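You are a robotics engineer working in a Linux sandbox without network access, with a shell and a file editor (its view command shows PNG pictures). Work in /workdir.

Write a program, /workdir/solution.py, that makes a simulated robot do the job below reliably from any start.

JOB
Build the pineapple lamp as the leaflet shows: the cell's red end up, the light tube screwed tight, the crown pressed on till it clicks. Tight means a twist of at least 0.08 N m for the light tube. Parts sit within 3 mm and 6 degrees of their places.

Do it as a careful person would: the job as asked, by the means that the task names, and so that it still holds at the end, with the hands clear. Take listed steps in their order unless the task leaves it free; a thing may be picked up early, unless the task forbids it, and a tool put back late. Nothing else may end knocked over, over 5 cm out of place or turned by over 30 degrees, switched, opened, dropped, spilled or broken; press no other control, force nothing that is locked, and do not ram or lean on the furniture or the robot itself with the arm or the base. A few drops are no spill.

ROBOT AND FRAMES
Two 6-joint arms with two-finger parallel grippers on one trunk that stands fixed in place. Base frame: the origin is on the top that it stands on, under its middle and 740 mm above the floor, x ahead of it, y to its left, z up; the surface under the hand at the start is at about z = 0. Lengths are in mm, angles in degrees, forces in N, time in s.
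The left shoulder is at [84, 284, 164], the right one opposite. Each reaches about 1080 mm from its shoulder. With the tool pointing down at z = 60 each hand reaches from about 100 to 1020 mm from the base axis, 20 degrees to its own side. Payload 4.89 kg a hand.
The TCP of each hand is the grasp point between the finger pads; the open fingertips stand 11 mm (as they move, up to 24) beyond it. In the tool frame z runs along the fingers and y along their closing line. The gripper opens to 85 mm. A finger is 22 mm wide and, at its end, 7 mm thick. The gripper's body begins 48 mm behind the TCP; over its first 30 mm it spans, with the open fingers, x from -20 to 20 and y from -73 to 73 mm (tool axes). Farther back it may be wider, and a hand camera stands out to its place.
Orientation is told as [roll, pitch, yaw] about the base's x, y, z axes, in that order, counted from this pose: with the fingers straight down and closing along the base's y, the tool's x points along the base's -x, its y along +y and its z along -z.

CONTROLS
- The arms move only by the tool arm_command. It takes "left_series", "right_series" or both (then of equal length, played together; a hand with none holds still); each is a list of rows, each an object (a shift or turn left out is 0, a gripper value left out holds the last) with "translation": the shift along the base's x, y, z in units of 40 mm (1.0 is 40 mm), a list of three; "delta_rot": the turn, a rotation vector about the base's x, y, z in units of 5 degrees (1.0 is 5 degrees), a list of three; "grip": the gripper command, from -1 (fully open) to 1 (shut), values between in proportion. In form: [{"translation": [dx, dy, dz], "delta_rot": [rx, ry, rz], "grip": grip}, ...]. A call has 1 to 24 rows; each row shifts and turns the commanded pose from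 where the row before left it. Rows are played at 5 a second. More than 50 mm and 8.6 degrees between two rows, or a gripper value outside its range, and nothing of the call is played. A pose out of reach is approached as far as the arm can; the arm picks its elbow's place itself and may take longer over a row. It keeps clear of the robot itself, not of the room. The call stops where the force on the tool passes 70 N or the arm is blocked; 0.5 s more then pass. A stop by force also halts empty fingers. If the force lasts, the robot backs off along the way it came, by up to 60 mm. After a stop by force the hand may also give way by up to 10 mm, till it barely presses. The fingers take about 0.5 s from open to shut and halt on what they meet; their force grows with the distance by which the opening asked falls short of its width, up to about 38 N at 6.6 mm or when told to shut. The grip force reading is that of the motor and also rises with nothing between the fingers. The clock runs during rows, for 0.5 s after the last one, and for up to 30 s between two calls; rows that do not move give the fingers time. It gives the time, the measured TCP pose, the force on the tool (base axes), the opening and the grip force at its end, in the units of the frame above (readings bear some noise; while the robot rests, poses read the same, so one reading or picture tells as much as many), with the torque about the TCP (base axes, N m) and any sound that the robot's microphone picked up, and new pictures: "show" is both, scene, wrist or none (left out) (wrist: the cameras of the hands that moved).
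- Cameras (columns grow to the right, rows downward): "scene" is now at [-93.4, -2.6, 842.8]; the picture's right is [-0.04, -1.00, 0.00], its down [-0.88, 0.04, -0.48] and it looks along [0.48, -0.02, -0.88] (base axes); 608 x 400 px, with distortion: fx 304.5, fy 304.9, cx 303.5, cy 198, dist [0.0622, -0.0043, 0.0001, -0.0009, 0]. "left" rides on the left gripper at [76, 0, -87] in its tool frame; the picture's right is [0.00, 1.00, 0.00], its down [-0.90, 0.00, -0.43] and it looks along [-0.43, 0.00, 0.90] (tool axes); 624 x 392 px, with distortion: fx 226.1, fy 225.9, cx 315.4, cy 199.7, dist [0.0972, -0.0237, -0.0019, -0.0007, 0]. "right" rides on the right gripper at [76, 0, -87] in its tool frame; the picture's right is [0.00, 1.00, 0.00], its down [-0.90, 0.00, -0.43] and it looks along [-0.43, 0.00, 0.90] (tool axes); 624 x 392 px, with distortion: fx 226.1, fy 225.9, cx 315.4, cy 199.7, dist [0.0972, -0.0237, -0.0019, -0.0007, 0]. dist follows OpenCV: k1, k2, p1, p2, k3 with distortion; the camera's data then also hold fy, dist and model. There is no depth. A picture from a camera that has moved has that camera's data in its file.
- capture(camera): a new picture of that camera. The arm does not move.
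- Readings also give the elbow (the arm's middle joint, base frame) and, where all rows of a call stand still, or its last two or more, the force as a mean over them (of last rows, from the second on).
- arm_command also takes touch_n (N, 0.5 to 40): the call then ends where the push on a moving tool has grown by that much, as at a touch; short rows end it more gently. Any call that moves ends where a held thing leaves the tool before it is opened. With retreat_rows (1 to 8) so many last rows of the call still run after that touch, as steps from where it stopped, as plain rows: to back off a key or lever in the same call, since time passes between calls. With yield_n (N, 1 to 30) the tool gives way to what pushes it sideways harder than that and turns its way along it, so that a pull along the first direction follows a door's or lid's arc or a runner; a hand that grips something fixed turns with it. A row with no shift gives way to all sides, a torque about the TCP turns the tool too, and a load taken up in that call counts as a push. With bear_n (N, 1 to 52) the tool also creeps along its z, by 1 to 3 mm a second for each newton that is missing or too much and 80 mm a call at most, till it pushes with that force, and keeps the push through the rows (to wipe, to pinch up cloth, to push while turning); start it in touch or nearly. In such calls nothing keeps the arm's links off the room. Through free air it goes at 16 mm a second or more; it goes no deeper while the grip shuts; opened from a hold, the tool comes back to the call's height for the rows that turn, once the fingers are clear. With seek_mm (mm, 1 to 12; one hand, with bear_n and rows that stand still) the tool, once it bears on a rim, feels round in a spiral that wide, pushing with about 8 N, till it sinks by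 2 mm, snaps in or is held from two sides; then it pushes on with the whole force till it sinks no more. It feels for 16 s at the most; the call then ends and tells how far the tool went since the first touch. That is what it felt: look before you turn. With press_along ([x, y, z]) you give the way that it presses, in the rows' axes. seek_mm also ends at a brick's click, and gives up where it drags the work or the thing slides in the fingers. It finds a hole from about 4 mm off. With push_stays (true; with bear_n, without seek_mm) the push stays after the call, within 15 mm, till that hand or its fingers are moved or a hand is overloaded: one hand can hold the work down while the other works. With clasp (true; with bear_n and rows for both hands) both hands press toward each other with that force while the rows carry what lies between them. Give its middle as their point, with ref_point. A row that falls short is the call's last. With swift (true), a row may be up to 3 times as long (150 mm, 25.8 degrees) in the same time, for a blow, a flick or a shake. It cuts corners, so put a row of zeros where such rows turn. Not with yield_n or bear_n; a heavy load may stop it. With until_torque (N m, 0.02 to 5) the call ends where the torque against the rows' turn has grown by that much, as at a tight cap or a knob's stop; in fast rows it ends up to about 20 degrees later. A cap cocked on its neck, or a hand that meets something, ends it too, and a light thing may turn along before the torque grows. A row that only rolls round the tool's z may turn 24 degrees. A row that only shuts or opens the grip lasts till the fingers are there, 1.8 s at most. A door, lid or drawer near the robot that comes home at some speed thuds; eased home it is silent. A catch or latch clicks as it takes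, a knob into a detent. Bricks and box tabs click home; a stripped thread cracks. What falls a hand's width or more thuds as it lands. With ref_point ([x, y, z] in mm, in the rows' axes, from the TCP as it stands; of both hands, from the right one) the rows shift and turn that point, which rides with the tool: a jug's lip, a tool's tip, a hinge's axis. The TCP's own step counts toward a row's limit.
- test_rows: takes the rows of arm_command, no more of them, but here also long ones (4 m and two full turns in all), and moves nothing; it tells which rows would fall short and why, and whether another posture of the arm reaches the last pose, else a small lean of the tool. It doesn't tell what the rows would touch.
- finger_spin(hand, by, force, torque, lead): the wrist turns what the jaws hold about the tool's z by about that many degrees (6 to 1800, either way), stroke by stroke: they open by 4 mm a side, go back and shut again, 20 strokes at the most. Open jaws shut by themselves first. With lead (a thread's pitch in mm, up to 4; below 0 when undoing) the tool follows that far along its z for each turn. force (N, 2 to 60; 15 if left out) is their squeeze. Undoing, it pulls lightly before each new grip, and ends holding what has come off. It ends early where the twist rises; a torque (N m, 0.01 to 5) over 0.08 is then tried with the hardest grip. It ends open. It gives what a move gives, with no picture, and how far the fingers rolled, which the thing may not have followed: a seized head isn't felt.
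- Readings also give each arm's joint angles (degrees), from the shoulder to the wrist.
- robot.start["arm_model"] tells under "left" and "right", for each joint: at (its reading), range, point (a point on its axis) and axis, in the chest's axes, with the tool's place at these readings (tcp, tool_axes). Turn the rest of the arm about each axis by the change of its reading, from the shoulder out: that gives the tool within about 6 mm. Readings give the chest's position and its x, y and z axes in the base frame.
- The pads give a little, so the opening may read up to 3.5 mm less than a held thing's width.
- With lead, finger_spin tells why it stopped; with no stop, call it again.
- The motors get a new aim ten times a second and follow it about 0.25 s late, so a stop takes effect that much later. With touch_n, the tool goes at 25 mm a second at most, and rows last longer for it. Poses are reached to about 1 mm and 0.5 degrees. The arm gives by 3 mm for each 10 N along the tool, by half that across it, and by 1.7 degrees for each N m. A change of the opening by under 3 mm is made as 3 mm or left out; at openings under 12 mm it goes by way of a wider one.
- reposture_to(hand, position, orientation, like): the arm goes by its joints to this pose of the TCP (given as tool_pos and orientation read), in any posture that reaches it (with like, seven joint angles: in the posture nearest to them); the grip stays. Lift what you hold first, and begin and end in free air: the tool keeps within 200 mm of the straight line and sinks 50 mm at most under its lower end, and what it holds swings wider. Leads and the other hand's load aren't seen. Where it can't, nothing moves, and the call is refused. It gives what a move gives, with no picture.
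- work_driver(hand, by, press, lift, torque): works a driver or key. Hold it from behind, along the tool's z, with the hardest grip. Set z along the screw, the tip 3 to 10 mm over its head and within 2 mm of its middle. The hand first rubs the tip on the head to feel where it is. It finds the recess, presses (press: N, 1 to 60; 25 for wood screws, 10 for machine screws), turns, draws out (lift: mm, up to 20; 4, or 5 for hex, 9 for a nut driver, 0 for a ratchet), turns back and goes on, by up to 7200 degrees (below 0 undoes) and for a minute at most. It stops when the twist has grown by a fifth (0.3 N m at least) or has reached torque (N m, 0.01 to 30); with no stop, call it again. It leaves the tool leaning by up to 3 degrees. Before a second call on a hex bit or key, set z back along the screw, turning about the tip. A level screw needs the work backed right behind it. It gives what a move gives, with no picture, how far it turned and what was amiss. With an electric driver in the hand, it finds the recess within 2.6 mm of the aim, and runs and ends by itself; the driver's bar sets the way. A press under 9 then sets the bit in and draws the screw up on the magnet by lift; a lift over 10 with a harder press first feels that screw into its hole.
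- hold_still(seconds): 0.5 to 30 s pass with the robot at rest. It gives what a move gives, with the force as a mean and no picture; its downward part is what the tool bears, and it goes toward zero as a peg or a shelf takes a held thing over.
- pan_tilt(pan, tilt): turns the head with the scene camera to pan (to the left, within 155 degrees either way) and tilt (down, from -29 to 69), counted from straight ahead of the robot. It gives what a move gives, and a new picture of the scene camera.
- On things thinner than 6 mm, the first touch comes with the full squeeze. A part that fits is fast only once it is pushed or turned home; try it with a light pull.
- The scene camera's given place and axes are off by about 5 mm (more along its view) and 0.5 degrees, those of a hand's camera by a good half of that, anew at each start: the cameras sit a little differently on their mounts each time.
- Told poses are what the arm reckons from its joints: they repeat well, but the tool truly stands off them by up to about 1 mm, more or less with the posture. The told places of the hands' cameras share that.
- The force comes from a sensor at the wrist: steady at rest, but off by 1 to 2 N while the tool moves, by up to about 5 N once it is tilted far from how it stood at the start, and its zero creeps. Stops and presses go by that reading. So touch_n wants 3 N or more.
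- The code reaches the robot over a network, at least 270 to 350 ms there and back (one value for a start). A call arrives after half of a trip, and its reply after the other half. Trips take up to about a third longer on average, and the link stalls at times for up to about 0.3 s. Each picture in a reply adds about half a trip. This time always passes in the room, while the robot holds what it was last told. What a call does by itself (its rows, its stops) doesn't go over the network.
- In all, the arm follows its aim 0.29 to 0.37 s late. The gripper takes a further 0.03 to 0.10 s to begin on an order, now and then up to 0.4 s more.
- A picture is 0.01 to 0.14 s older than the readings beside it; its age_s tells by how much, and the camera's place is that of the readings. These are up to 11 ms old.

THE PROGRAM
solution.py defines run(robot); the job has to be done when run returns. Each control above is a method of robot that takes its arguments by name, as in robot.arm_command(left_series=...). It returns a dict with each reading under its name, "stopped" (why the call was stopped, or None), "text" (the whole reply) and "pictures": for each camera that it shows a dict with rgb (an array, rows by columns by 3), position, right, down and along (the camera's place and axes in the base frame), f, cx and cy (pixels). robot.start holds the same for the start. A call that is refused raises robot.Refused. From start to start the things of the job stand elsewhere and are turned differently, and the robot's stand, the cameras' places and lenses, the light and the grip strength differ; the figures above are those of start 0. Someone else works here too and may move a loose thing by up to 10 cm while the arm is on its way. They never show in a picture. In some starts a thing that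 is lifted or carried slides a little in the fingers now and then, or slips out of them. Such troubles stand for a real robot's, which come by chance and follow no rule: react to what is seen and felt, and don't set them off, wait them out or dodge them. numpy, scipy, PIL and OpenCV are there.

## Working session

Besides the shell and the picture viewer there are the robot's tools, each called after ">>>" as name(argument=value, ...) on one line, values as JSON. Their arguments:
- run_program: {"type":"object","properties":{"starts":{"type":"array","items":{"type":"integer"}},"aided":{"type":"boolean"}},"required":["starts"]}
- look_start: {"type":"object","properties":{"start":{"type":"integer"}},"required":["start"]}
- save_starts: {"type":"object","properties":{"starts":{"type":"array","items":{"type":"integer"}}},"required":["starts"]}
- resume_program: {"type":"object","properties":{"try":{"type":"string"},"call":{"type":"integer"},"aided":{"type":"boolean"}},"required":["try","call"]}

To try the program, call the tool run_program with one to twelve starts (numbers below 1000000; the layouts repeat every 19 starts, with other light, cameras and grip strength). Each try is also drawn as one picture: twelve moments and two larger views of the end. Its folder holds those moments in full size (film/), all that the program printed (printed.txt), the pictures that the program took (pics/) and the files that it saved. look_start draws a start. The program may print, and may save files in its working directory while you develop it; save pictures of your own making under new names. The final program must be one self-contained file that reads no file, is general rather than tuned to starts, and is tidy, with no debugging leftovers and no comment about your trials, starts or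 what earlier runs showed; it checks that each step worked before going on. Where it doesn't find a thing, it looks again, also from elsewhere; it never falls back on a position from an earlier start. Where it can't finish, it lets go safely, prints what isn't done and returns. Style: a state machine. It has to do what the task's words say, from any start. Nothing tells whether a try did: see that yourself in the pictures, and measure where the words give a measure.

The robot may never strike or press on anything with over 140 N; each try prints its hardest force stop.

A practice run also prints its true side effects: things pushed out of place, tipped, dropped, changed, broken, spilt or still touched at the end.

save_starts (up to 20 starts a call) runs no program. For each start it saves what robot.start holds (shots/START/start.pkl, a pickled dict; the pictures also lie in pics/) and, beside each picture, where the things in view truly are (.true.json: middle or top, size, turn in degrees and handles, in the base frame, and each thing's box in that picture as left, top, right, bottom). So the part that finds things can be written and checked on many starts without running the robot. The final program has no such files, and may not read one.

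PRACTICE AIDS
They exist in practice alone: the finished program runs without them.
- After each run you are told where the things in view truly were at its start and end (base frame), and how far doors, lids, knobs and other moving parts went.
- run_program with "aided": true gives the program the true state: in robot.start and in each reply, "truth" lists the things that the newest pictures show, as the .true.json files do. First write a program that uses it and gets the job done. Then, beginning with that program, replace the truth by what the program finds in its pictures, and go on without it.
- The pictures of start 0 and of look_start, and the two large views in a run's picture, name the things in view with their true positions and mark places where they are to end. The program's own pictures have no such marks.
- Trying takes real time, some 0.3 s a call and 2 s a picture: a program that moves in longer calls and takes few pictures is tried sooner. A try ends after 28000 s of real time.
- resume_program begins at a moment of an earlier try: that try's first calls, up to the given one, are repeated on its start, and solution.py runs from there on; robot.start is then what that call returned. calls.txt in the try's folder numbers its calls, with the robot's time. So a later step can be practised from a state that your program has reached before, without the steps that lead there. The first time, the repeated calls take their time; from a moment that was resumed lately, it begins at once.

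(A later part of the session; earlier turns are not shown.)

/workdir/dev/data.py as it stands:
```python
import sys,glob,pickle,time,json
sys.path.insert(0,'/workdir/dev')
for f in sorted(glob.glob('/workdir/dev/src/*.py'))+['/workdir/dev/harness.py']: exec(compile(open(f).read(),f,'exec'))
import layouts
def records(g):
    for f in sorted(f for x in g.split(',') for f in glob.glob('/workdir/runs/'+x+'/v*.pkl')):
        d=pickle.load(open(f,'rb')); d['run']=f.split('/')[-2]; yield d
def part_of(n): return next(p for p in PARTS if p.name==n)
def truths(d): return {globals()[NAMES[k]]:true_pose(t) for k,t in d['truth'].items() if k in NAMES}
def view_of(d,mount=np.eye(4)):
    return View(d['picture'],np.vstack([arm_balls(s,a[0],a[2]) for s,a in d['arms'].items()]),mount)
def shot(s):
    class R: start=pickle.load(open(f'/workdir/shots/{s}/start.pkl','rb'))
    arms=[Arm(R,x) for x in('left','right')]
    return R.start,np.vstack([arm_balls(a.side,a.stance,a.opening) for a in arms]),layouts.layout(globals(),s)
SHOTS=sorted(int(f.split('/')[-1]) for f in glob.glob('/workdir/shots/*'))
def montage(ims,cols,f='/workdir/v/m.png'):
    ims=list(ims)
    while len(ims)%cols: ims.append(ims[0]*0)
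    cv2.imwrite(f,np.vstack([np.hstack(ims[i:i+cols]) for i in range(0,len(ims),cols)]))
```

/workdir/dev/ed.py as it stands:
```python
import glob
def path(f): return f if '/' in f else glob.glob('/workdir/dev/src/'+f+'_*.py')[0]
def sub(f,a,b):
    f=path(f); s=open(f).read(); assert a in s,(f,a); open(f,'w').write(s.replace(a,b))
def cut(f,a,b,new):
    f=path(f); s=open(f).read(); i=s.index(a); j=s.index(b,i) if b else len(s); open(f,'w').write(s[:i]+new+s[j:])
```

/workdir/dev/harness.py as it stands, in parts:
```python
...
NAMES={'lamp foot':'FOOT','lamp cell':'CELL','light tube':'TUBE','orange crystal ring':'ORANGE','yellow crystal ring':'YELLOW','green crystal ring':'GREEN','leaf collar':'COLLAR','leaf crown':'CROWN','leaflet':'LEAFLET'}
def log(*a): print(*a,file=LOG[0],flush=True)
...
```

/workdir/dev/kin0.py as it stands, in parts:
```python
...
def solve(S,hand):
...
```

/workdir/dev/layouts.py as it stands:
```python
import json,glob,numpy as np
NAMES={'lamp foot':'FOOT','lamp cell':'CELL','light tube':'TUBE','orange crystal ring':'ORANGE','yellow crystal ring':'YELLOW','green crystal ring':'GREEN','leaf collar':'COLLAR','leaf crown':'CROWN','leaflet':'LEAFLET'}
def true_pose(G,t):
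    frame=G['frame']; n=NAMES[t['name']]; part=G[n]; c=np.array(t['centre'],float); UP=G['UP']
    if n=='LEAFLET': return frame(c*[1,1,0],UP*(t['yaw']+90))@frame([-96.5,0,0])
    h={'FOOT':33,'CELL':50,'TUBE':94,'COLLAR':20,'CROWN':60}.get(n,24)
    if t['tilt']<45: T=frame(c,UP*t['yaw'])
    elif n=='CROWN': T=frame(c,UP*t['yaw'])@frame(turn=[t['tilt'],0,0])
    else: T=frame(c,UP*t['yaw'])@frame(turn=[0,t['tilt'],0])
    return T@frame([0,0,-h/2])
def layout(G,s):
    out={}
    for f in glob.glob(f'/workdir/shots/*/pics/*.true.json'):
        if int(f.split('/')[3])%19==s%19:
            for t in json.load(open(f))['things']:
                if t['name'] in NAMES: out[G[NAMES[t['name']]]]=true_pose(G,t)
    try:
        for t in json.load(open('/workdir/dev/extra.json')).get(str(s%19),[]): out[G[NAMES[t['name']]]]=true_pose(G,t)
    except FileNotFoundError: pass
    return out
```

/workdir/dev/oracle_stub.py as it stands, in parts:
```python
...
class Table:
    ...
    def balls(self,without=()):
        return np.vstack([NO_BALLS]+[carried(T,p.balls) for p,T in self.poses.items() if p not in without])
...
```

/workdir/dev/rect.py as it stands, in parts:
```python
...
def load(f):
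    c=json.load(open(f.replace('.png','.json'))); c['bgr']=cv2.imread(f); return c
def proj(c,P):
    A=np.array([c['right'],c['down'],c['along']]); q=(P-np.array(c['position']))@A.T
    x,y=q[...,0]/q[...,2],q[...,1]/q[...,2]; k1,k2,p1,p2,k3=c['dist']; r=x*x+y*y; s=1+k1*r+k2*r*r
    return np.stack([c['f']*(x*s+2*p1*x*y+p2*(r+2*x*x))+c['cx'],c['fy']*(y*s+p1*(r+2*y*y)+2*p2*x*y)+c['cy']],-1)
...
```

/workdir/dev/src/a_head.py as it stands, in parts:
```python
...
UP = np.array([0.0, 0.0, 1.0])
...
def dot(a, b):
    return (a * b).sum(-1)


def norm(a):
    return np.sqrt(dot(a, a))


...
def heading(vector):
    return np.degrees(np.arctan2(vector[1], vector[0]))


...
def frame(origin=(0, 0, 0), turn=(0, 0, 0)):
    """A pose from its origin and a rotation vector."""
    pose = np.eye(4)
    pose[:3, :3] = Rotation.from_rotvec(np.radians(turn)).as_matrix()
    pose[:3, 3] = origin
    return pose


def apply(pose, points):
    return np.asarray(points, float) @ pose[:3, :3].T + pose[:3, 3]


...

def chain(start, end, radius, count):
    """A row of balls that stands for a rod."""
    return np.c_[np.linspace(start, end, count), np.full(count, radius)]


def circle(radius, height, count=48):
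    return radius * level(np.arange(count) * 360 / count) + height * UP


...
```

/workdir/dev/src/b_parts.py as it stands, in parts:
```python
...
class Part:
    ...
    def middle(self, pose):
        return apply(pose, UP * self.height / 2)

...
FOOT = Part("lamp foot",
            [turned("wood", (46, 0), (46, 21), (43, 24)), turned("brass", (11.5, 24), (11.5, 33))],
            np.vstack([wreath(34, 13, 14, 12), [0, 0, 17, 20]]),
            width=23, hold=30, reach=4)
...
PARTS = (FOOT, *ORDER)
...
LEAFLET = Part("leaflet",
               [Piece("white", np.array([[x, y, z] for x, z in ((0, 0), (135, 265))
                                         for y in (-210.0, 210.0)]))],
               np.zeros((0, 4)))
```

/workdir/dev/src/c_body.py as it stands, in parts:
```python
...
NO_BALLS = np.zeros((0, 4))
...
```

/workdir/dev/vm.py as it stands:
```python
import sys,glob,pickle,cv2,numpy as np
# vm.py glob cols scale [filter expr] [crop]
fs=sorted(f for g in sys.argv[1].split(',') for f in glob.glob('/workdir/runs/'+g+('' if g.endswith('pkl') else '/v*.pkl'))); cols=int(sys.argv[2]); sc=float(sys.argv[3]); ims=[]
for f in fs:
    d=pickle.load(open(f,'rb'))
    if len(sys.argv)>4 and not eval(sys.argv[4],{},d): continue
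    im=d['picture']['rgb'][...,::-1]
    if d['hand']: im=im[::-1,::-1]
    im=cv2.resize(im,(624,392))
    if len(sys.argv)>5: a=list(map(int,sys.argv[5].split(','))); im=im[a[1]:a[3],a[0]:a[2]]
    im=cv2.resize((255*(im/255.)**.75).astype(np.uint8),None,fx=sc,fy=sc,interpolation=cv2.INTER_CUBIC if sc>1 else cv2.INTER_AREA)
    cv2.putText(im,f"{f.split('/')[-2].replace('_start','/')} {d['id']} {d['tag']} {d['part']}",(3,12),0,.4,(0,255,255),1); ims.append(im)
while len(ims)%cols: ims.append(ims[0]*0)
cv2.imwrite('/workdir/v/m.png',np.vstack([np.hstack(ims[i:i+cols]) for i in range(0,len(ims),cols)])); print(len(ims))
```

View /workdir/v/m.png

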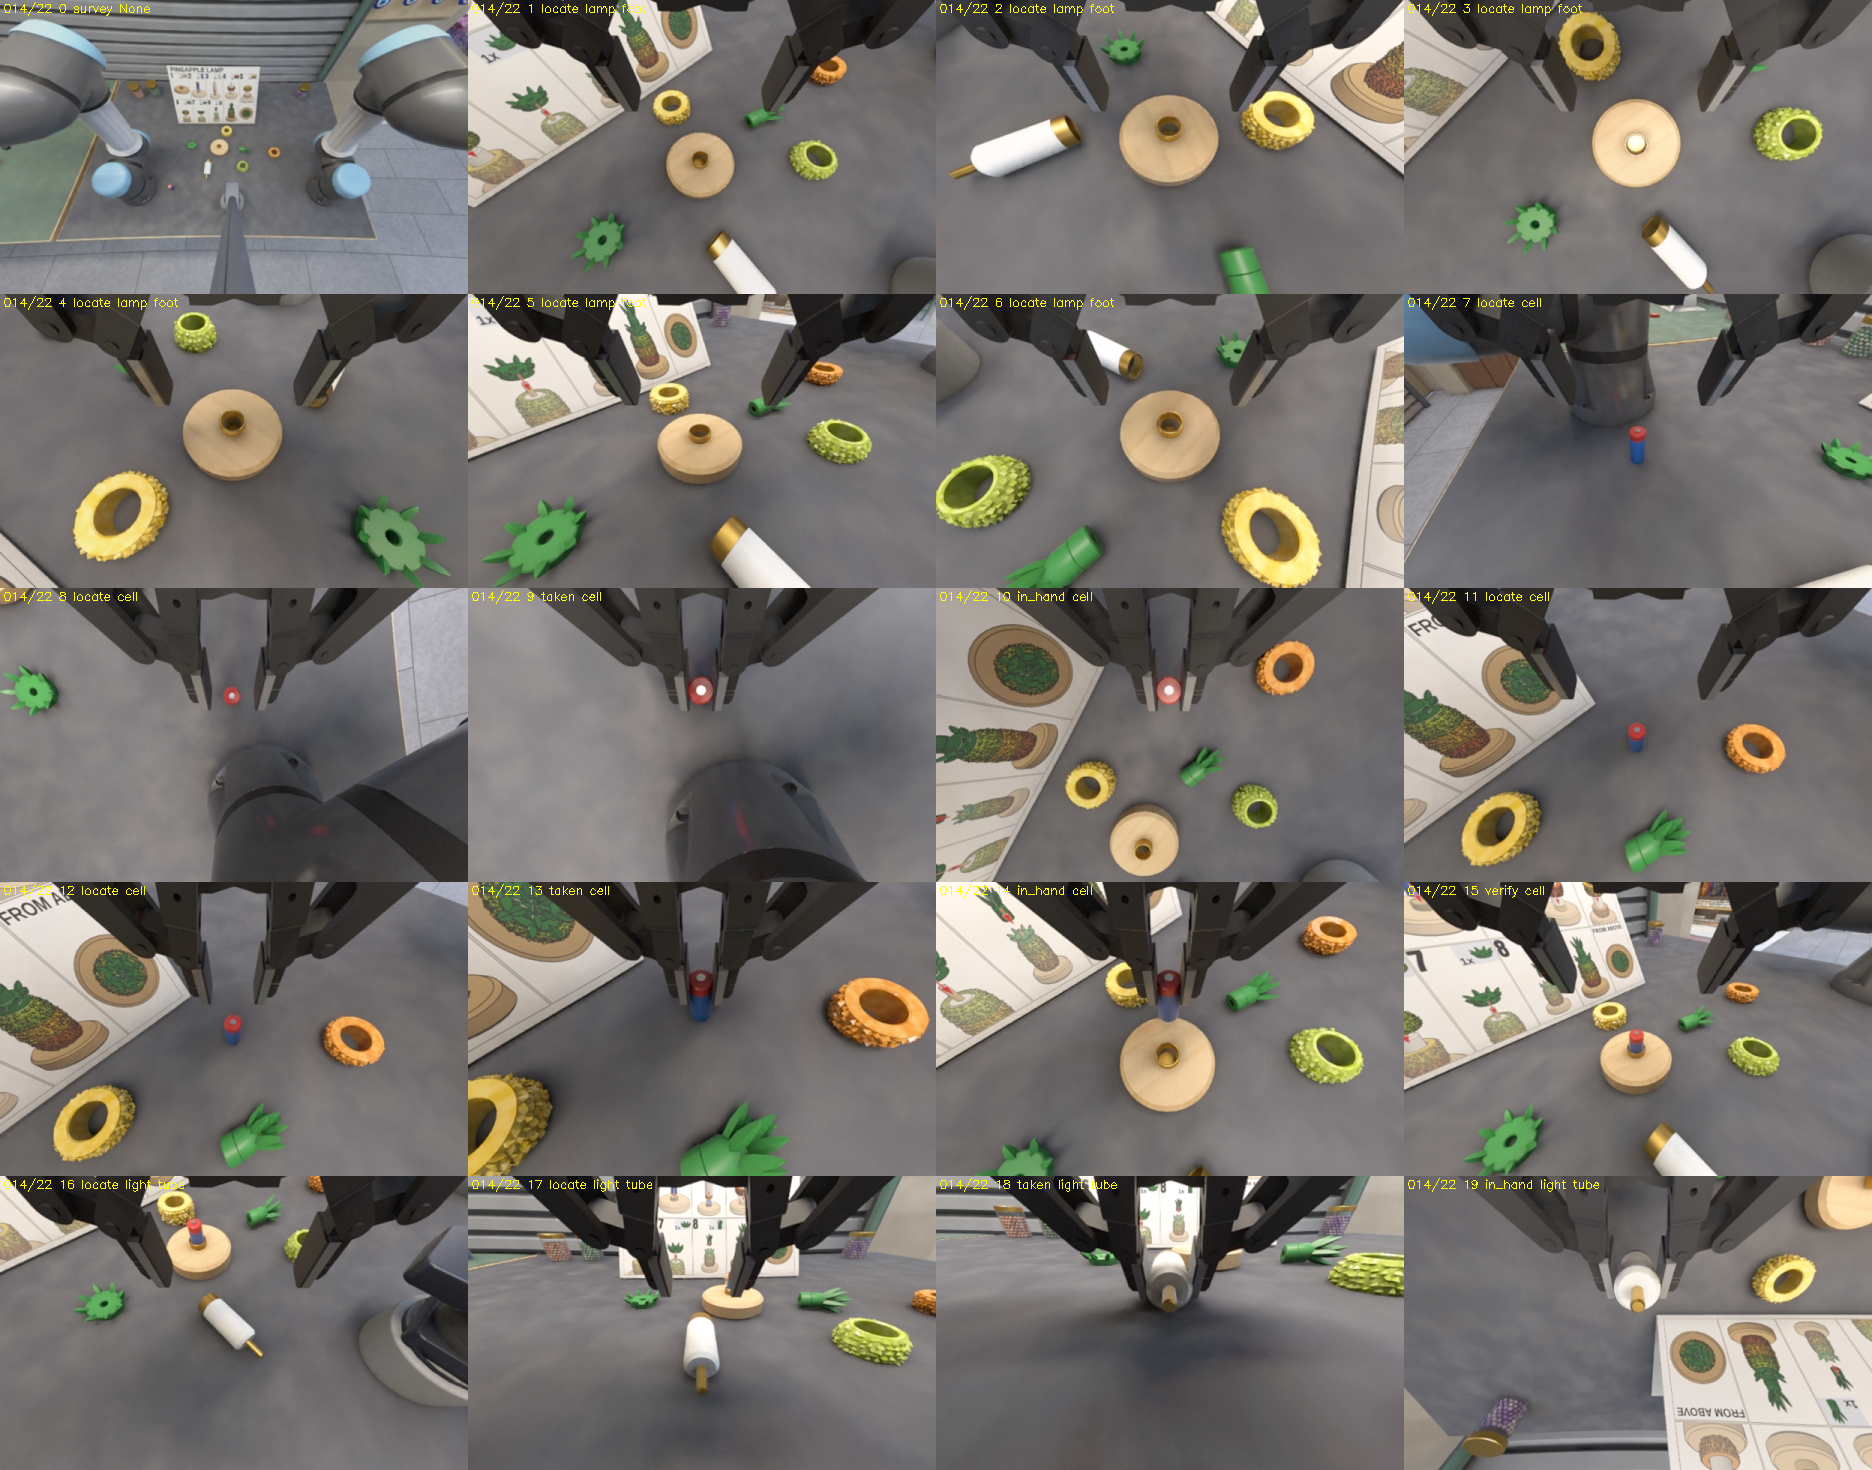

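```bash
cd /workdir/dev && python vm.py '014_start22' 6 1.2 'id>=20' 182,70,442,330
```

```text
30
```

View /workdir/v/m.png

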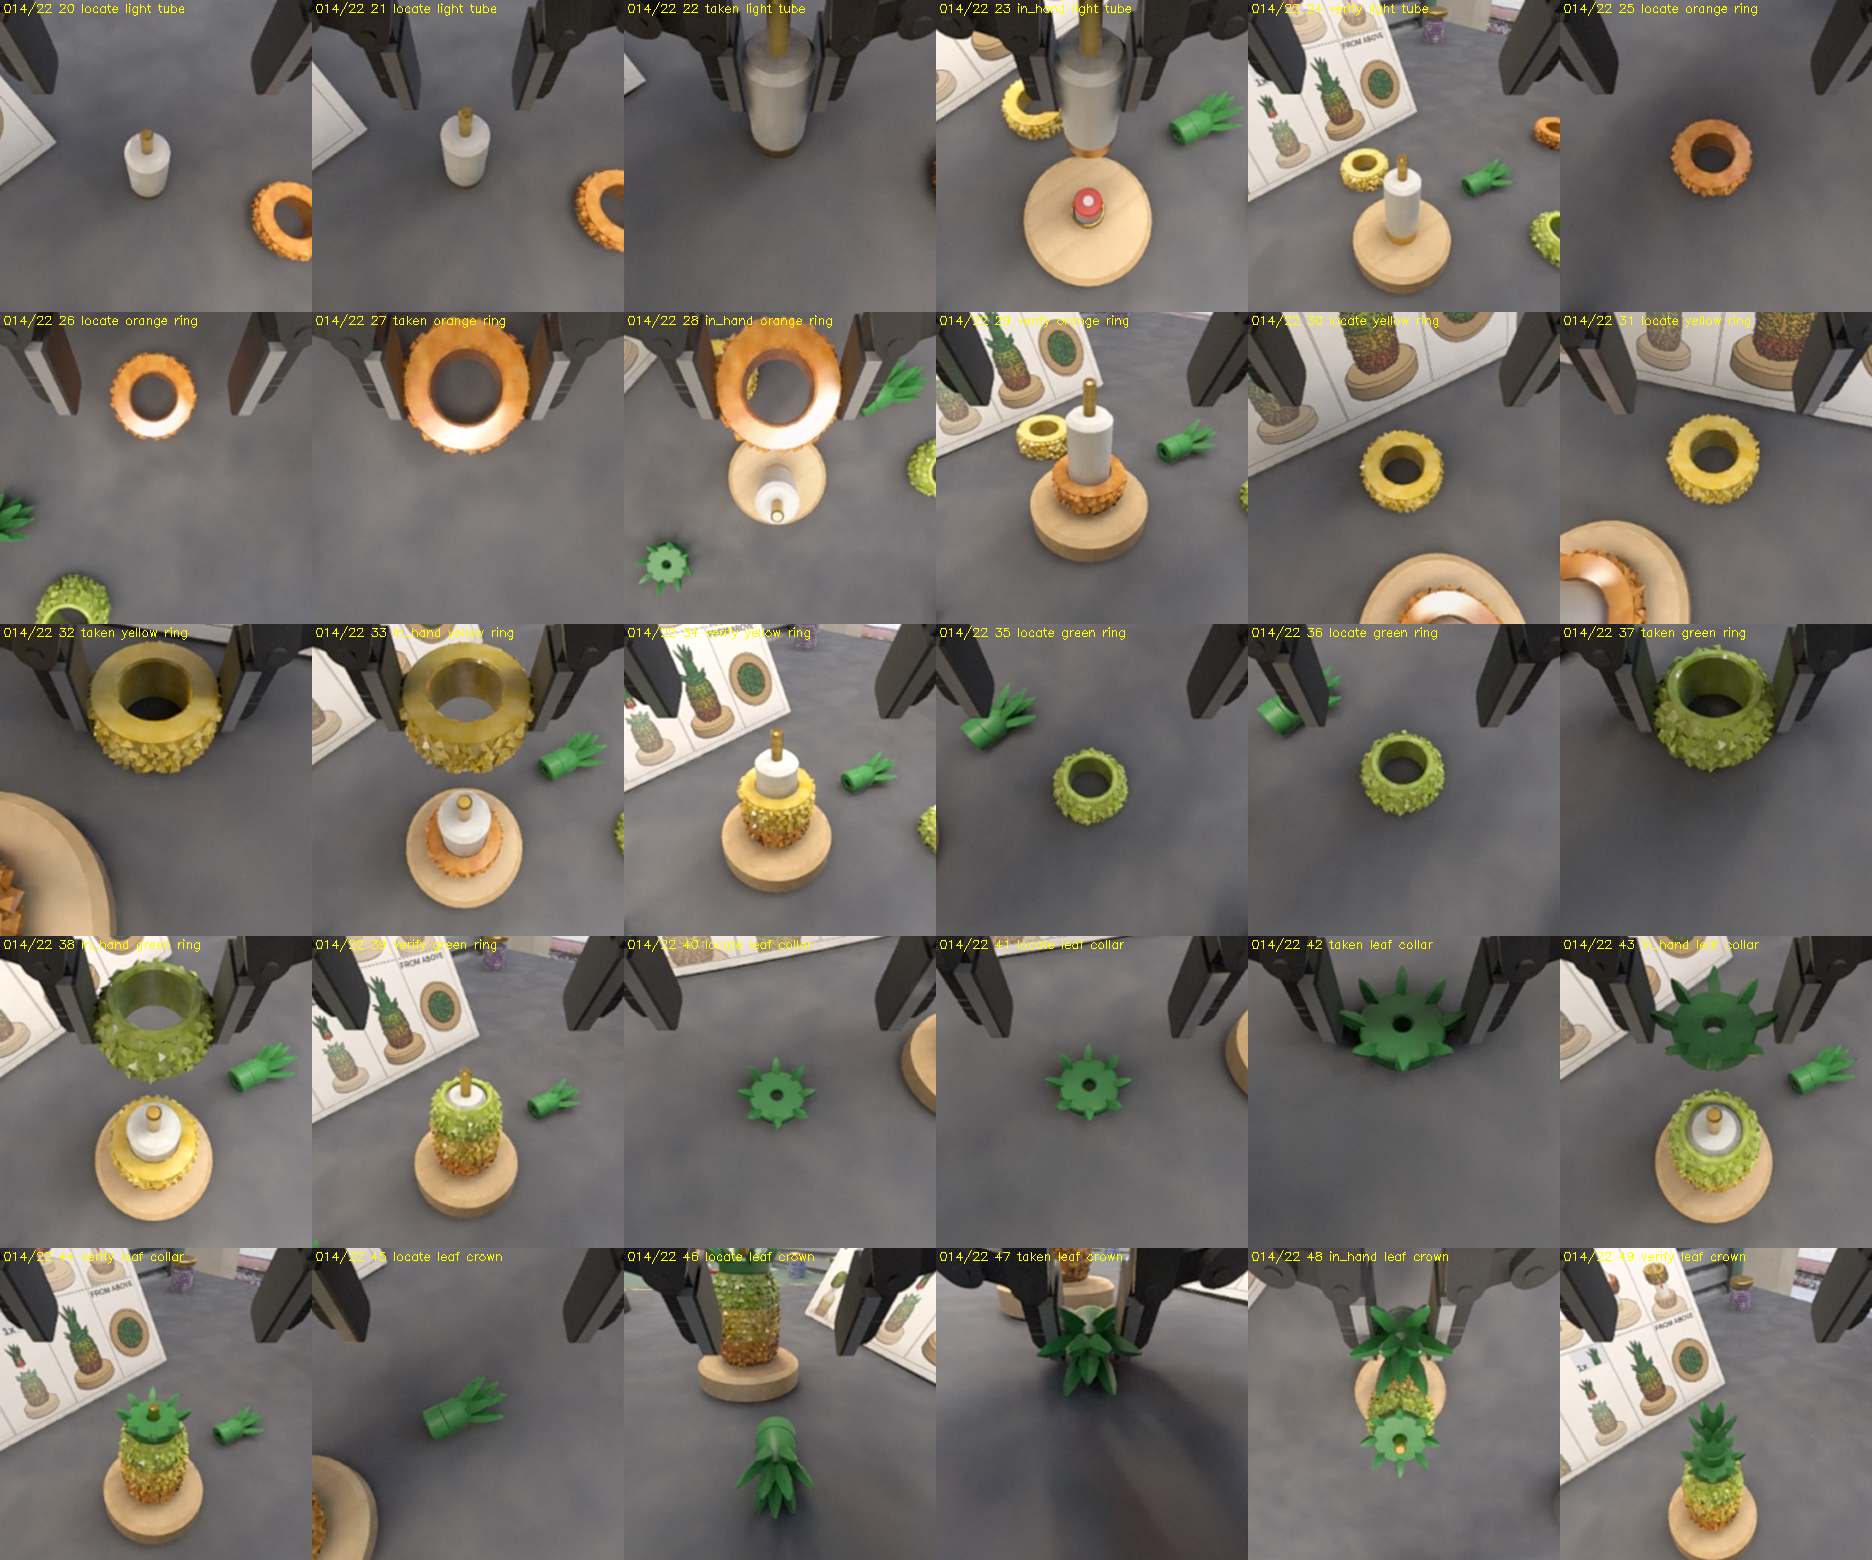

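```bash
cd /workdir/dev && cat > /tmp/q.py <<'E'
exec(open('/workdir/dev/data.py').read())
for s in range(19):
    L=layouts.layout(globals(),s); f=L[LEAFLET]
    pots=set()
    for g in glob.glob(f'/workdir/shots/*/pics/*.true.json'):
        if int(g.split('/')[3])%19==s:
            for t in json.load(open(g))['things']:
                if t['name'] not in NAMES: pots.add((t['name'][:12],int(t['centre'][0]-f[0,3]),int(t['centre'][1])))
    far=max((p for p in PARTS if p in L),key=lambda p:L[p][0,3])
    print(s,f[:2,3].round(),round(heading(f[:3,0])),far.name,(far.middle(L[far])[:2]-[f[0,3],0]).round(),sorted(p[1:] if 'sealed' in p[0] else p for p in pots))
E
python /tmp/q.py; python vm.py '01[34]*' 6 2.5 'part=="leaf crown" and tag in ("locate","taken")' 250,110,375,235
```

```text
0 [507. 154.] -2 orange ring [-102. -186.] [(183, 600), (193, -360), (203, 510)]
1 [536.  97.] -7 leaf crown [-116. -233.] [(143, 780), (153, 500), (163, -460), (173, 410)]
2 [432. 197.] -11 cell [-105.  180.] [(157, 600), (167, -360), (177, 510)]
3 [436.  88.] 0 yellow ring [-56.  32.] [(204, 550), (214, -410), (224, 460)]
4 [526.  93.] 1 green ring [ -65. -178.] [(154, 780), (164, 500), (174, -460), (184, 410)]
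5 [462.   2.] -3 leaf crown [ -75. -196.] [(138, -460), (148, 410)]
6 [520.  31.] 4 leaf collar [-91.   4.] [(170, 500), (180, -460), (190, 410)]
7 [458. 229.] -3 yellow ring [-99.   0.] [(172, 930), (182, 650), (192, -310), (202, 560)]
8 [541.  77.] 4 cell [-94. -70.] [(149, 600), (159, -360), (169, 510)]
9 [512.  95.] 1 leaf collar [-65. 313.] [(178, 600), (188, -360), (198, 510)]
10 [347. -36.] -1 light tube [  4. 262.] [(183, 880), (193, 600), (213, 510), (213, 970)]
11 [360. 160.] -3 yellow ring [-82.  29.] [(170, 880), (180, 600), (190, -360), (200, 510)]
12 [534. -28.] -4 light tube [-83.  -3.] [(156, 500), (166, -460), (176, 410)]
13 [428. -36.] 0 orange ring [ -56. -200.] [(161, 500), (171, -460), (181, 410)]
14 [538. -32.] -5 green ring [-121.   18.] [(142, 680), (152, 400), (172, 310), (172, 770)]
15 [512. 155.] -3 leaf collar [-105.  199.] [(118, 930), (128, 650), (148, 560)]
16 [456. -21.] -3 leaf collar [-120.  148.] [(184, 550), (194, -410), (204, 460)]
17 [506. 186.] 12 yellow ring [-61. -90.] [(134, 650), (144, -310), (154, 560)]
18 [331.  18.] -1 lamp foot [-107.  121.] [(209, 600), (219, -360), (229, 510)]
30
```

View /workdir/v/m.png

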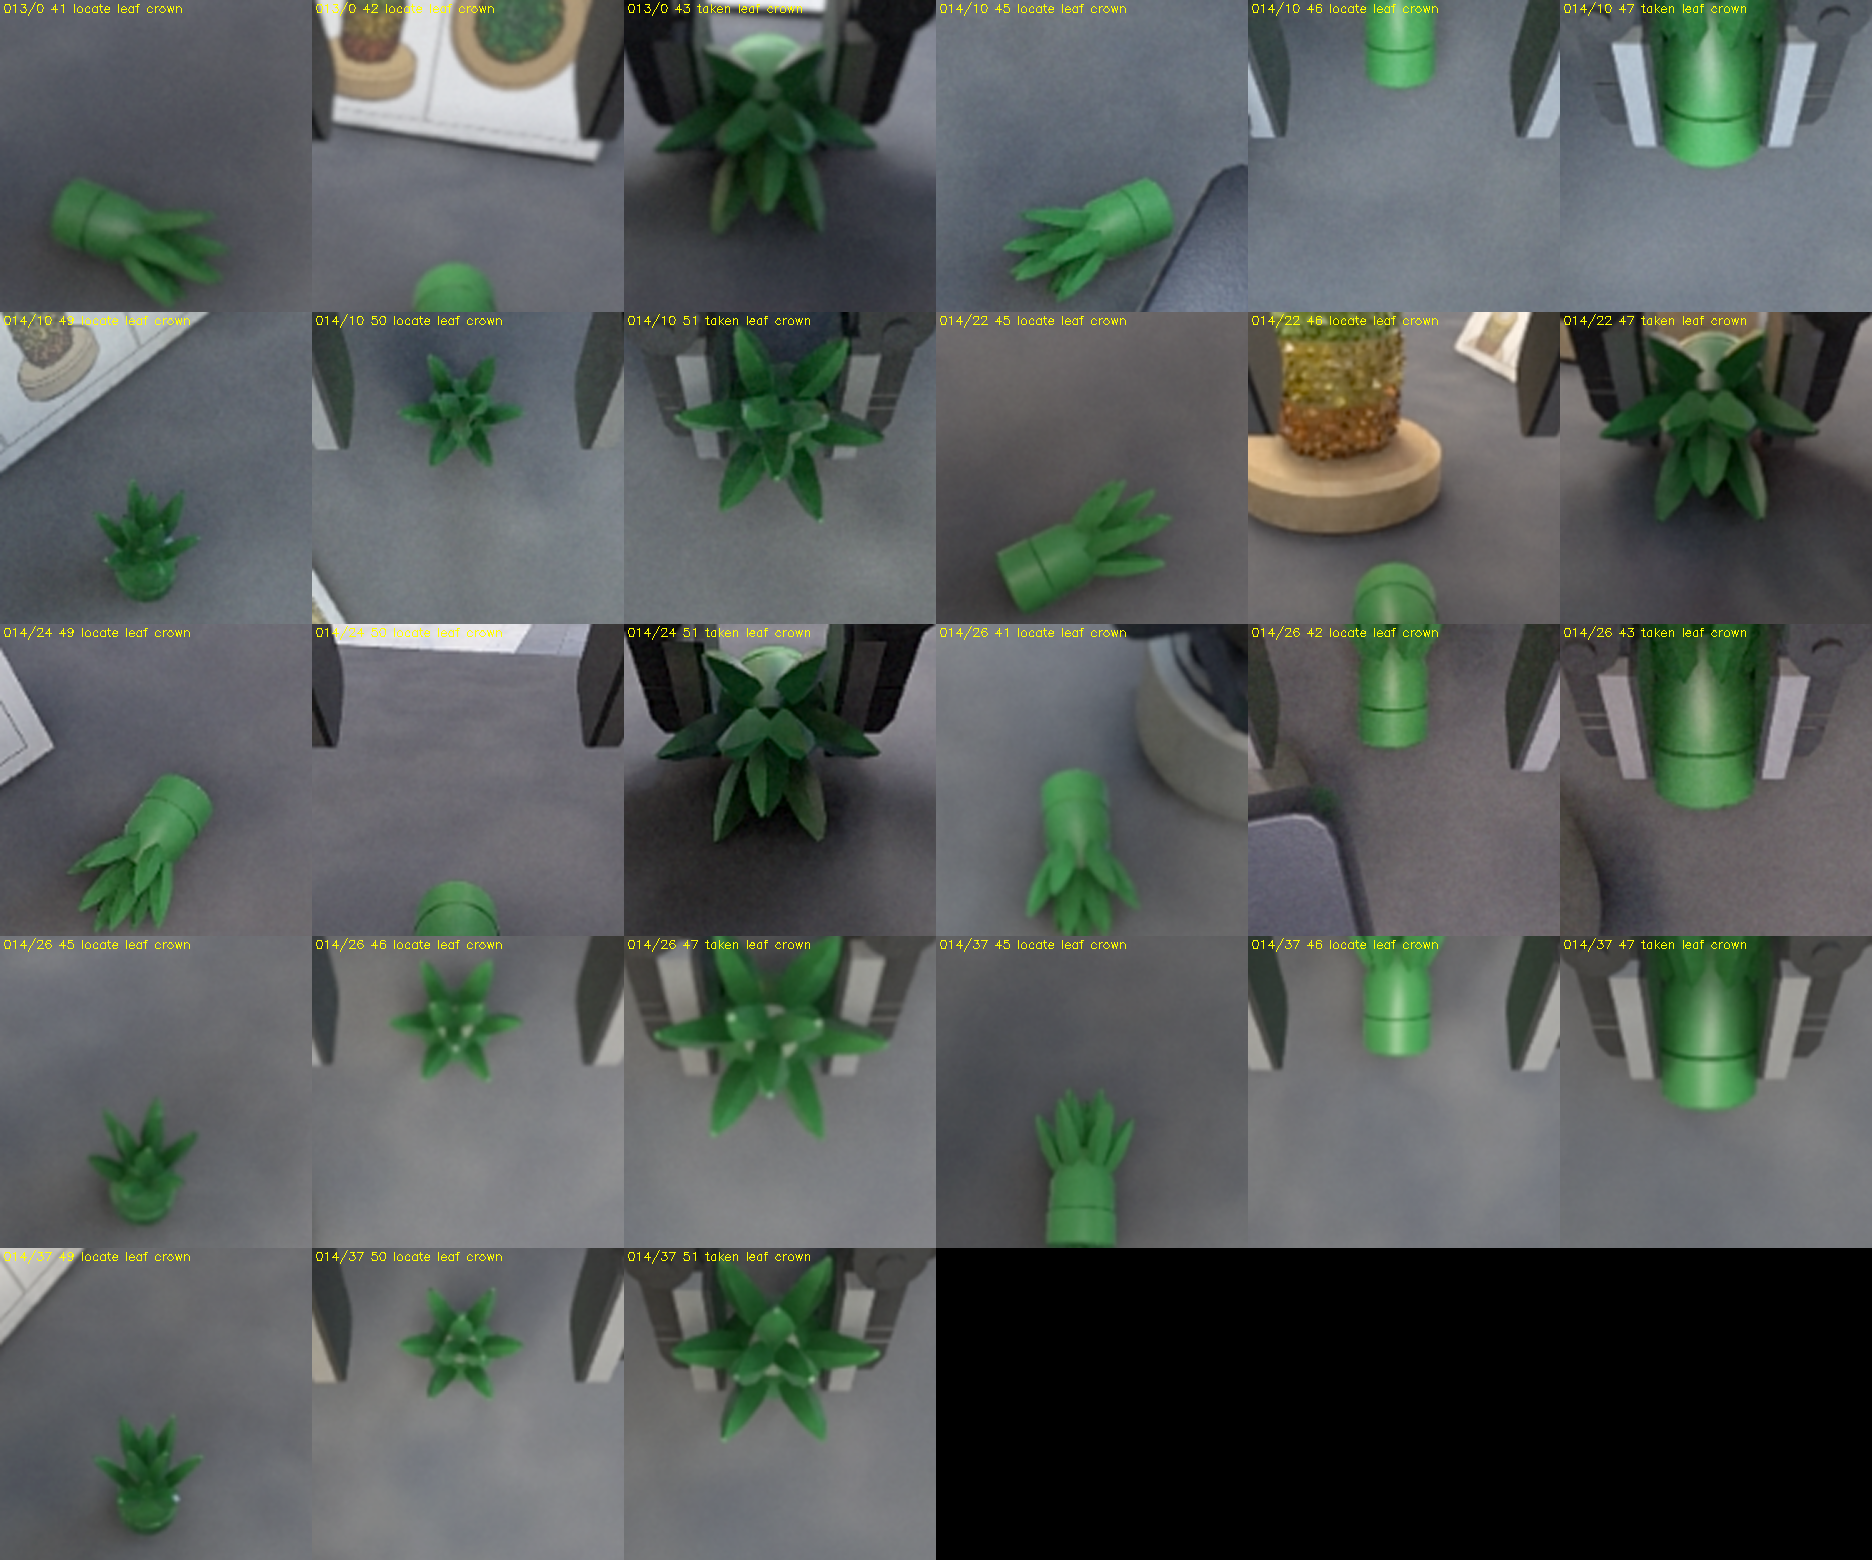

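```bash
cd /workdir/dev && cat > src/e_sight.py <<'E'
# ---------------------------------------------------------------------------------- seeing

COLOURS = {     # least and most of hue, saturation and brightness, with the table as grey 1
    "blue": ((208, 0.28, 0.3), (255, 1, 9)),
    "red": ((-25, 0.22, 0.4), (14, 1, 9)),
    "brass": ((22, 0.30, 0.3), (54, 1, 9)),
    "wood": ((22, 0.16, 0.5), (56, 0.58, 9)),
    "orange": ((14, 0.40, 0.4), (39, 1, 9)),
    "yellow": ((40, 0.38, 0.4), (60, 1, 9)),
    "lime": ((61, 0.30, 0.3), (92, 1, 9)),
    "green": ((96, 0.18, 0.15), (155, 1, 9)),
    "white": ((-60, 0.0, 1.35), (300, 0.22, 9)),
}
COLOUR_BITS = {name: 1 << k for k, name in enumerate(COLOURS)}
GRID_STEP = 4
GRID = np.moveaxis(np.mgrid[-160:760:GRID_STEP, -640:640:GRID_STEP, 0:1], 0, -1)[:, :, 0].astype(float)


def sampled(image, pixels):
    """An image's values at a two-dimensional array of pixels; zero outside it."""
    return cv2.remap(image.astype(np.float32, copy=False), pixels.astype(np.float32), None, cv2.INTER_LINEAR)


def fill(canvas, polygon, value):
    cv2.fillConvexPoly(canvas, np.round(16 * polygon).astype(np.int32), value, shift=4)


def hull_of(pixels):
    """Indices of the convex hull, clockwise as the picture shows it."""
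    return cv2.convexHull(pixels.astype(np.float32), returnPoints=False).ravel()


def depth_in(polygon, pixels):
    """How far pixels lie inside a convex polygon; below zero outside it."""
    sides = np.roll(polygon, -1, 0) - polygon
    inward = sides[:, ::-1] * [-1, 1] / np.maximum(norm(sides), 1e-9)[:, None]
    return (pixels @ inward.T - dot(polygon, inward)).min(1)


class View:
    """A picture with its camera's geometry. Colours are relative to the table's."""

    def __init__(self, picture, robot_balls, mount=np.eye(4)):
        told = frame(picture["position"])
        told[:3, :3] = np.transpose([picture[axis] for axis in ("right", "down", "along")])
        self.pose = told @ mount
        self.focal = np.array([picture["f"], picture.get("fy", picture["f"])])
        self.centre = np.array([picture["cx"], picture["cy"]])
        self.distortion = np.array(picture.get("dist", np.zeros(5)), float)
        self.size = np.array(picture["rgb"].shape[1::-1])
        self.robot = robot_balls[norm(robot_balls[:, :3] - self.eye) > robot_balls[:, 3] + 25]
        cloth = GRID[15:165:4, 50:270:4].reshape(-1, 3)
        column, row = self.project(cloth[self.sees(cloth)]).astype(int).T
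        rgb = picture["rgb"].astype(np.float32) + 1
        samples = rgb[row, column] if len(row) > 20 else rgb.reshape(-1, 3)
        tint = np.median(samples / samples.mean(1, keepdims=True), 0)
        self.rgb = rgb / (tint * np.median(samples))
        hsv = cv2.cvtColor(cv2.GaussianBlur(self.rgb, (3, 3), 0.5), cv2.COLOR_RGB2HSV)
        hsv[..., 0] = (hsv[..., 0] + 60) % 360 - 60
        self.colours = sum((cv2.inRange(hsv, *limits) > 0) * COLOUR_BITS[name] for name, limits in COLOURS.items())

    @property
    def eye(self):
        return self.pose[:3, 3]

    def project(self, points, mount=np.eye(4)):
        camera = self.pose @ mount
        local = (points - camera[:3, 3]) @ camera[:3, :3]
        x, y = (local[:, :2] / np.maximum(local[:, 2:], 10)).T
        k1, k2, p1, p2, k3 = self.distortion
        rr = np.minimum(x * x + y * y, 4)
        gain = 1 + rr * (k1 + rr * (k2 + rr * k3)) + 2 * (p1 * y + p2 * x)
        return np.stack([x * gain + p2 * rr, y * gain + p1 * rr], 1) * self.focal + self.centre

    def sees(self, points, blockers=NO_BALLS):
        """Which points lie in the picture with neither the robot nor the blockers before them."""
        pixels = self.project(points)
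        inside = ((pixels > 2) & (pixels < self.size - 3)).all(1) & ((points - self.eye) @ self.pose[:3, 2] > 10)
        return inside & in_sight(self.eye, points, np.vstack([self.robot, blockers]))

    def shapes(self, part, pose):
        """Colour, outline points and their pixels for each piece of a part, the farthest first."""
        eye, shapes = apply(np.linalg.inv(pose), self.eye), []
        for piece in sorted(part.pieces, key=lambda piece: -abs(piece.points[:, 2].mean() - eye[2])):
            pixels = self.project(apply(pose, piece.points))
            hull = hull_of(pixels)
            shapes.append((piece.colour, piece.points[hull], pixels[hull]))
        return shapes

    def rims(self, part, pose):
        """Points and pixels of the two ends of a part's bore."""
        ends = [circle(part.bore, z) for z in (0, part.pieces[0].points[:, 2].max())] if part.bore else []
        pairs = [(points, self.project(apply(pose, points))) for points in ends]
        return [(points[hull_of(pixels)], pixels[hull_of(pixels)]) for points, pixels in pairs]

    def cover(self, poses):
        """The pixels that belong to the parts at the given poses, or nearly."""
        canvas = np.zeros(self.size[::-1], np.uint8)
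        for part, pose in poses.items():
            for _, _, polygon in self.shapes(part, pose):
                fill(canvas, polygon, 1)
        return cv2.dilate(canvas, np.ones((5, 5))) > 0

    def likeness(self, part, pose, cover):
        """From 0 to 1, how well the uncovered pixels show the part at a pose."""
        shapes = self.shapes(part, pose)
        corners = np.vstack([polygon for _, _, polygon in shapes])
        margin = 2 + 0.15 * np.ptp(corners, axis=0).max()
        low, high = np.clip([corners.min(0) - margin, corners.max(0) + margin], 0, self.size).astype(int)
        if (high <= low).any():
            return 0.0
        window = np.s_[low[1]:high[1], low[0]:high[0]]
        seen, free = self.colours[window], ~cover[window]
        drawn = np.zeros(seen.shape, np.int32)
        for colour, _, polygon in shapes:
            fill(drawn, polygon - low, COLOUR_BITS[colour])
        if part.bore:
            area, hole = cv2.intersectConvexConvex(*(rim.astype(np.float32) for _, rim in self.rims(part, pose)))
            if area > 4:
                fill(drawn, hole[:, 0] - low, 0)
        either = (drawn > 0) | (seen & sum({COLOUR_BITS[colour] for colour, _, _ in shapes}) > 0)
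        whole = cv2.contourArea(corners[hull_of(corners)].astype(np.float32))
        return (drawn & seen > 0)[free].sum() / max(either[free].sum(), 0.3 * whole, 8)

    def outline(self, part, pose):
        """Colour, points and outward directions in the picture for each stretch of a part's outline."""
        shapes, rims = self.shapes(part, pose), self.rims(part, pose)
        for k, (colour, corners, polygon) in enumerate([*shapes, *((part.pieces[0].colour, *rim) for rim in rims)]):
            sides = np.roll(polygon, -1, 0) - polygon
            run = np.r_[0, np.cumsum(norm(sides))]
            at = np.interp(np.arange(0, run[-1], max(2, run[-1] / 400)), run, np.arange(len(run)))
            side = at.astype(int)
            points = corners[side] + (np.roll(corners, -1, 0) - corners)[side] * (at - side)[:, None]
            outward = sides[side, ::-1] * [1, -1] / norm(sides[side])[:, None]
            pixels, shown = self.project(apply(pose, points)), np.ones(len(points), bool)
            if k < len(shapes):
                for j, (other_colour, _, other) in enumerate(shapes):
                    if j > k or j < k and other_colour == colour:
                        shown &= depth_in(other, pixels + 2 * outward) < 0
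            else:
                outward, shown = -outward, depth_in(rims[len(shapes) - k + 1][1], pixels - 2 * outward) > 2
            yield colour, points[shown], outward[shown]

    def edges(self, part, pose, cover, reach):
        """Seeks the part's outline within a reach in pixels. Each row that it gives holds a point
        of the part, the pixel at which that is seen and the outward direction there."""
        rows = [np.zeros((0, 7))]
        for colour, points, outward in self.outline(part, pose):
            pixels = self.project(apply(pose, points))
            free = self.sees(apply(pose, points))
            free[free] = ~cover[tuple(np.round(pixels[free, ::-1]).astype(int).T)]
            if free.any():
                points, pixels, outward = points[free], pixels[free], outward[free]
                pixels, found = self.edge_along(colour, pixels, outward, reach)
                rows.append(np.c_[points, pixels, outward][found])
        return np.vstack(rows)

    def edge_along(self, colour, pixels, outward, reach):
        """Where a colour ends along short lines, and on which of them it does."""
        def profiles(image, steps):
            return sampled(image, pixels[:, None] + steps[:, None] * outward[:, None])

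        steps = np.arange(-reach - 4, reach + 4.1, 0.5)
        if colour == "white":
            inside = np.clip(2.5 * np.log(profiles(self.rgb, steps).min(2) + 1e-3), -1, 1.6)
        else:
            inside = profiles(self.colours & COLOUR_BITS[colour] > 0, steps)
        drop = -7.5 * gaussian_filter1d(inside, 3, order=1, mode="nearest")
        best = np.argmax(drop * np.clip(1 - 0.5 * (steps / reach) ** 2, 0, 1), 1)
        pixels = pixels + steps[best, None] * outward
        near = np.arange(-2.25, 2.3, 0.5)
        for _ in range(2):
            mixed = profiles(self.rgb, near)
            mixed = mixed[..., 2:] if colour == "white" else mixed - mixed.mean(2, keepdims=True)
            mixed = mixed - mixed[:, -1:]
            share = dot(mixed, mixed[:, :1]) / (dot(mixed[:, :1], mixed[:, :1]) + 1e-6)
            pixels = pixels + (np.clip(share, 0, 1) - 0.5).sum(1, keepdims=True) / 2 * outward
        return pixels, drop[np.arange(len(best)), best] > 0.5

    def misfit(self, edges, pose, mount=np.eye(4)):
        """By how many pixels the edges lie outside the outline of their part at a pose."""
        return dot(edges[:, 3:5] - self.project(apply(pose, edges[:, :3]), mount), edges[:, 5:])

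    def fit(self, part, posed, freedom, cover, reaches=(8, 4, 3, 3)):
        """The pose that lays a part's outline on its edges in the picture. The function posed makes
        a pose of some numbers; freedom tells how far from zero each of these is likely to be."""
        numbers = np.zeros(len(freedom))
        for reach in reaches:
            edges = self.edges(part, posed(numbers), cover, reach)
            if len(edges) >= 10:
                numbers = settled(lambda trial: self.misfit(edges, posed(trial)), numbers, freedom)
        return posed(numbers)


def settled(misfit, numbers, freedom):
    """One step of robust least squares, with a pull of each number toward zero."""
    errors = misfit(numbers)
    slopes = np.transpose([(misfit(numbers + nudge) - errors) / 0.01 for nudge in 0.01 * np.eye(len(numbers))])
    pull, step = np.diag(4.0 / np.square(freedom)), np.zeros(len(numbers))
    for tolerance in (8, 4, 2, 1, 0.7, 0.5, 0.5):
        left = errors + slopes @ step
        weighted = slopes.T / (1 + (left / max(tolerance, 1.5 * np.median(np.abs(left)))) ** 2)
        step = -np.linalg.solve(weighted @ slopes + pull, weighted @ errors + pull @ numbers)
    return numbers + step


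E
python - <<'E'
from ed import *
sub('a','''def chain(start''','''def in_sight(eye, points, balls):
    """For each point, whether the straight line to it from the eye misses all the balls."""
    offsets, lengths = balls[:, :3] - eye, norm(points - eye)[:, None]
    along = (points - eye) / lengths @ offsets.T
    return ~((dot(offsets, offsets) - along ** 2 < balls[:, 3] ** 2) & (along > 0) & (along < lengths)).any(1)


def chain(start''')
E
cat >> data.py <<'E'
def on_table(pose): return lambda n: frame(pose[:3,3]+[n[0],n[1],0],UP*n[2])@frame(-pose[:3,3])@pose
def draw(v,part,pose,cover=None,size=300,label='',edges=True,pad=1.3):
    px=v.project(apply(pose,part.points)); c=(px.min(0)+px.max(0))/2; h=max(np.ptp(px,axis=0).max()*pad/2,12); k=size/(2*h)
    M=np.array([[-k,0,size/2+k*c[0]],[0,-k,size/2+k*c[1]]])
    im=cv2.warpAffine(v.rgb,M,(size,size),flags=cv2.INTER_CUBIC); im=np.ascontiguousarray((255*np.clip(im/2.6,0,1)**.75).astype(np.uint8)[...,::-1])
    def pts(p,col):
        for q in p@M[:,:2].T+M[:,2]: cv2.circle(im,tuple(np.round(q*16).astype(int).tolist()),16,col,-1,cv2.LINE_AA,4)
    for col,p,o in v.outline(part,pose):
        if len(p): pts(v.project(apply(pose,p)),(255,0,255))
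    if edges: pts(v.edges(part,pose,v.cover({}) if cover is None else cover,3)[:,3:5],(255,255,0))
    cv2.putText(im,label,(2,11),0,.38,(0,255,255),1)
    return im
E
cat > t_cal.py <<'E'
exec(open('/workdir/dev/data.py').read())
R={}
for d in records(sys.argv[1]):
    if 1<=d['id']<=6 and d['part']=='lamp foot': R.setdefault(d['run'],[]).append(d)
ims=[];M={}
for run,ds in R.items():
    vs=[view_of(d) for d in ds]; T=truths(ds[-1]); true=frame(T[FOOT][:3,3]*[1,1,0]); E=[]; P=[]
    for v in vs:
        cover=v.cover({p:t for p,t in T.items() if p is not FOOT})
        pose=v.fit(FOOT,lambda n:frame(n)@true,[30,30,10],cover); P.append(pose[:3,3]-true[:3,3])
        E.append(v.edges(FOOT,pose,cover,3))
        if len(ims)<12: ims.append(draw(v,FOOT,pose,cover,450))
    n=np.zeros(8)
    mis=lambda n:np.concatenate([v.misfit(e,frame([*n[6:],0])@true,frame(n[:3],n[3:6])) for v,e in zip(vs,E)])
    for _ in range(3): n=settled(mis,n,[3,3,5,.4,.4,.4,30,30])
    M[run]=(ds[0]['hand'],frame(n[:3],n[3:6]))
    res=[]
    for d in ds:
        v=view_of(d,M[run][1]); res.append(v.fit(FOOT,on_table(true),[30,30,.1],v.cover({p:t for p,t in T.items() if p is not FOOT}))[:2,3]-true[:2,3]-n[6:])
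    print(run,ds[0]['hand'],n,'mad',np.median(abs(mis(n))).round(2),'mean',np.median(mis(n)).round(2),'spread',norm(np.array(res)).round(2))
pickle.dump(M,open('/tmp/mounts.pkl','wb'))
montage(ims,4)
E
time python t_cal.py '01[34]*'
```

```text
013_start0 left [ 0.72  1.84  4.69  0.06  0.04  0.01  0.22 -0.43] mad 0.38 mean 0.05 spread [0.26 0.23 0.05 0.18 1.13 0.12]
014_start10 left [ 2.7  -1.38 -5.61 -0.34  0.14 -0.05  0.2  -0.12] mad 0.43 mean -0.05 spread [0.27 0.05 0.13 0.13 0.78 0.09]
014_start22 left [ 2.42 -2.73  1.92 -0.24  0.1  -0.06  0.52  0.35] mad 0.34 mean -0.02 spread [0.14 0.03 0.25 0.09 1.15 0.19]
014_start24 left [ 1.83 -2.55  1.75 -0.09  0.01 -0.04  0.68  0.37] mad 0.36 mean -0.02 spread [0.16 0.14 0.1  0.2  1.18 0.09]
014_start26 left [ 1.48 -0.41  5.08  0.2  -0.15 -0.1   1.54 -0.69] mad 0.44 mean 0.05 spread [0.33 0.18 0.17 0.11 1.64 0.25]
014_start30 left [ 0.09 -0.18 -3.24 -0.22  0.06  0.01  0.1   0.02] mad 0.37 mean -0.03 spread [0.26 0.22 0.13 0.2  1.13 0.27]
014_start37 left [ 1.95 -1.73 -7.04 -0.13  0.07 -0.    0.35 -0.22] mad 0.37 mean -0.01 spread [0.3  0.15 0.1  0.09 0.9  0.15]
real	0m6.217s
user	0m9.912s
sys	0m0.371s
```

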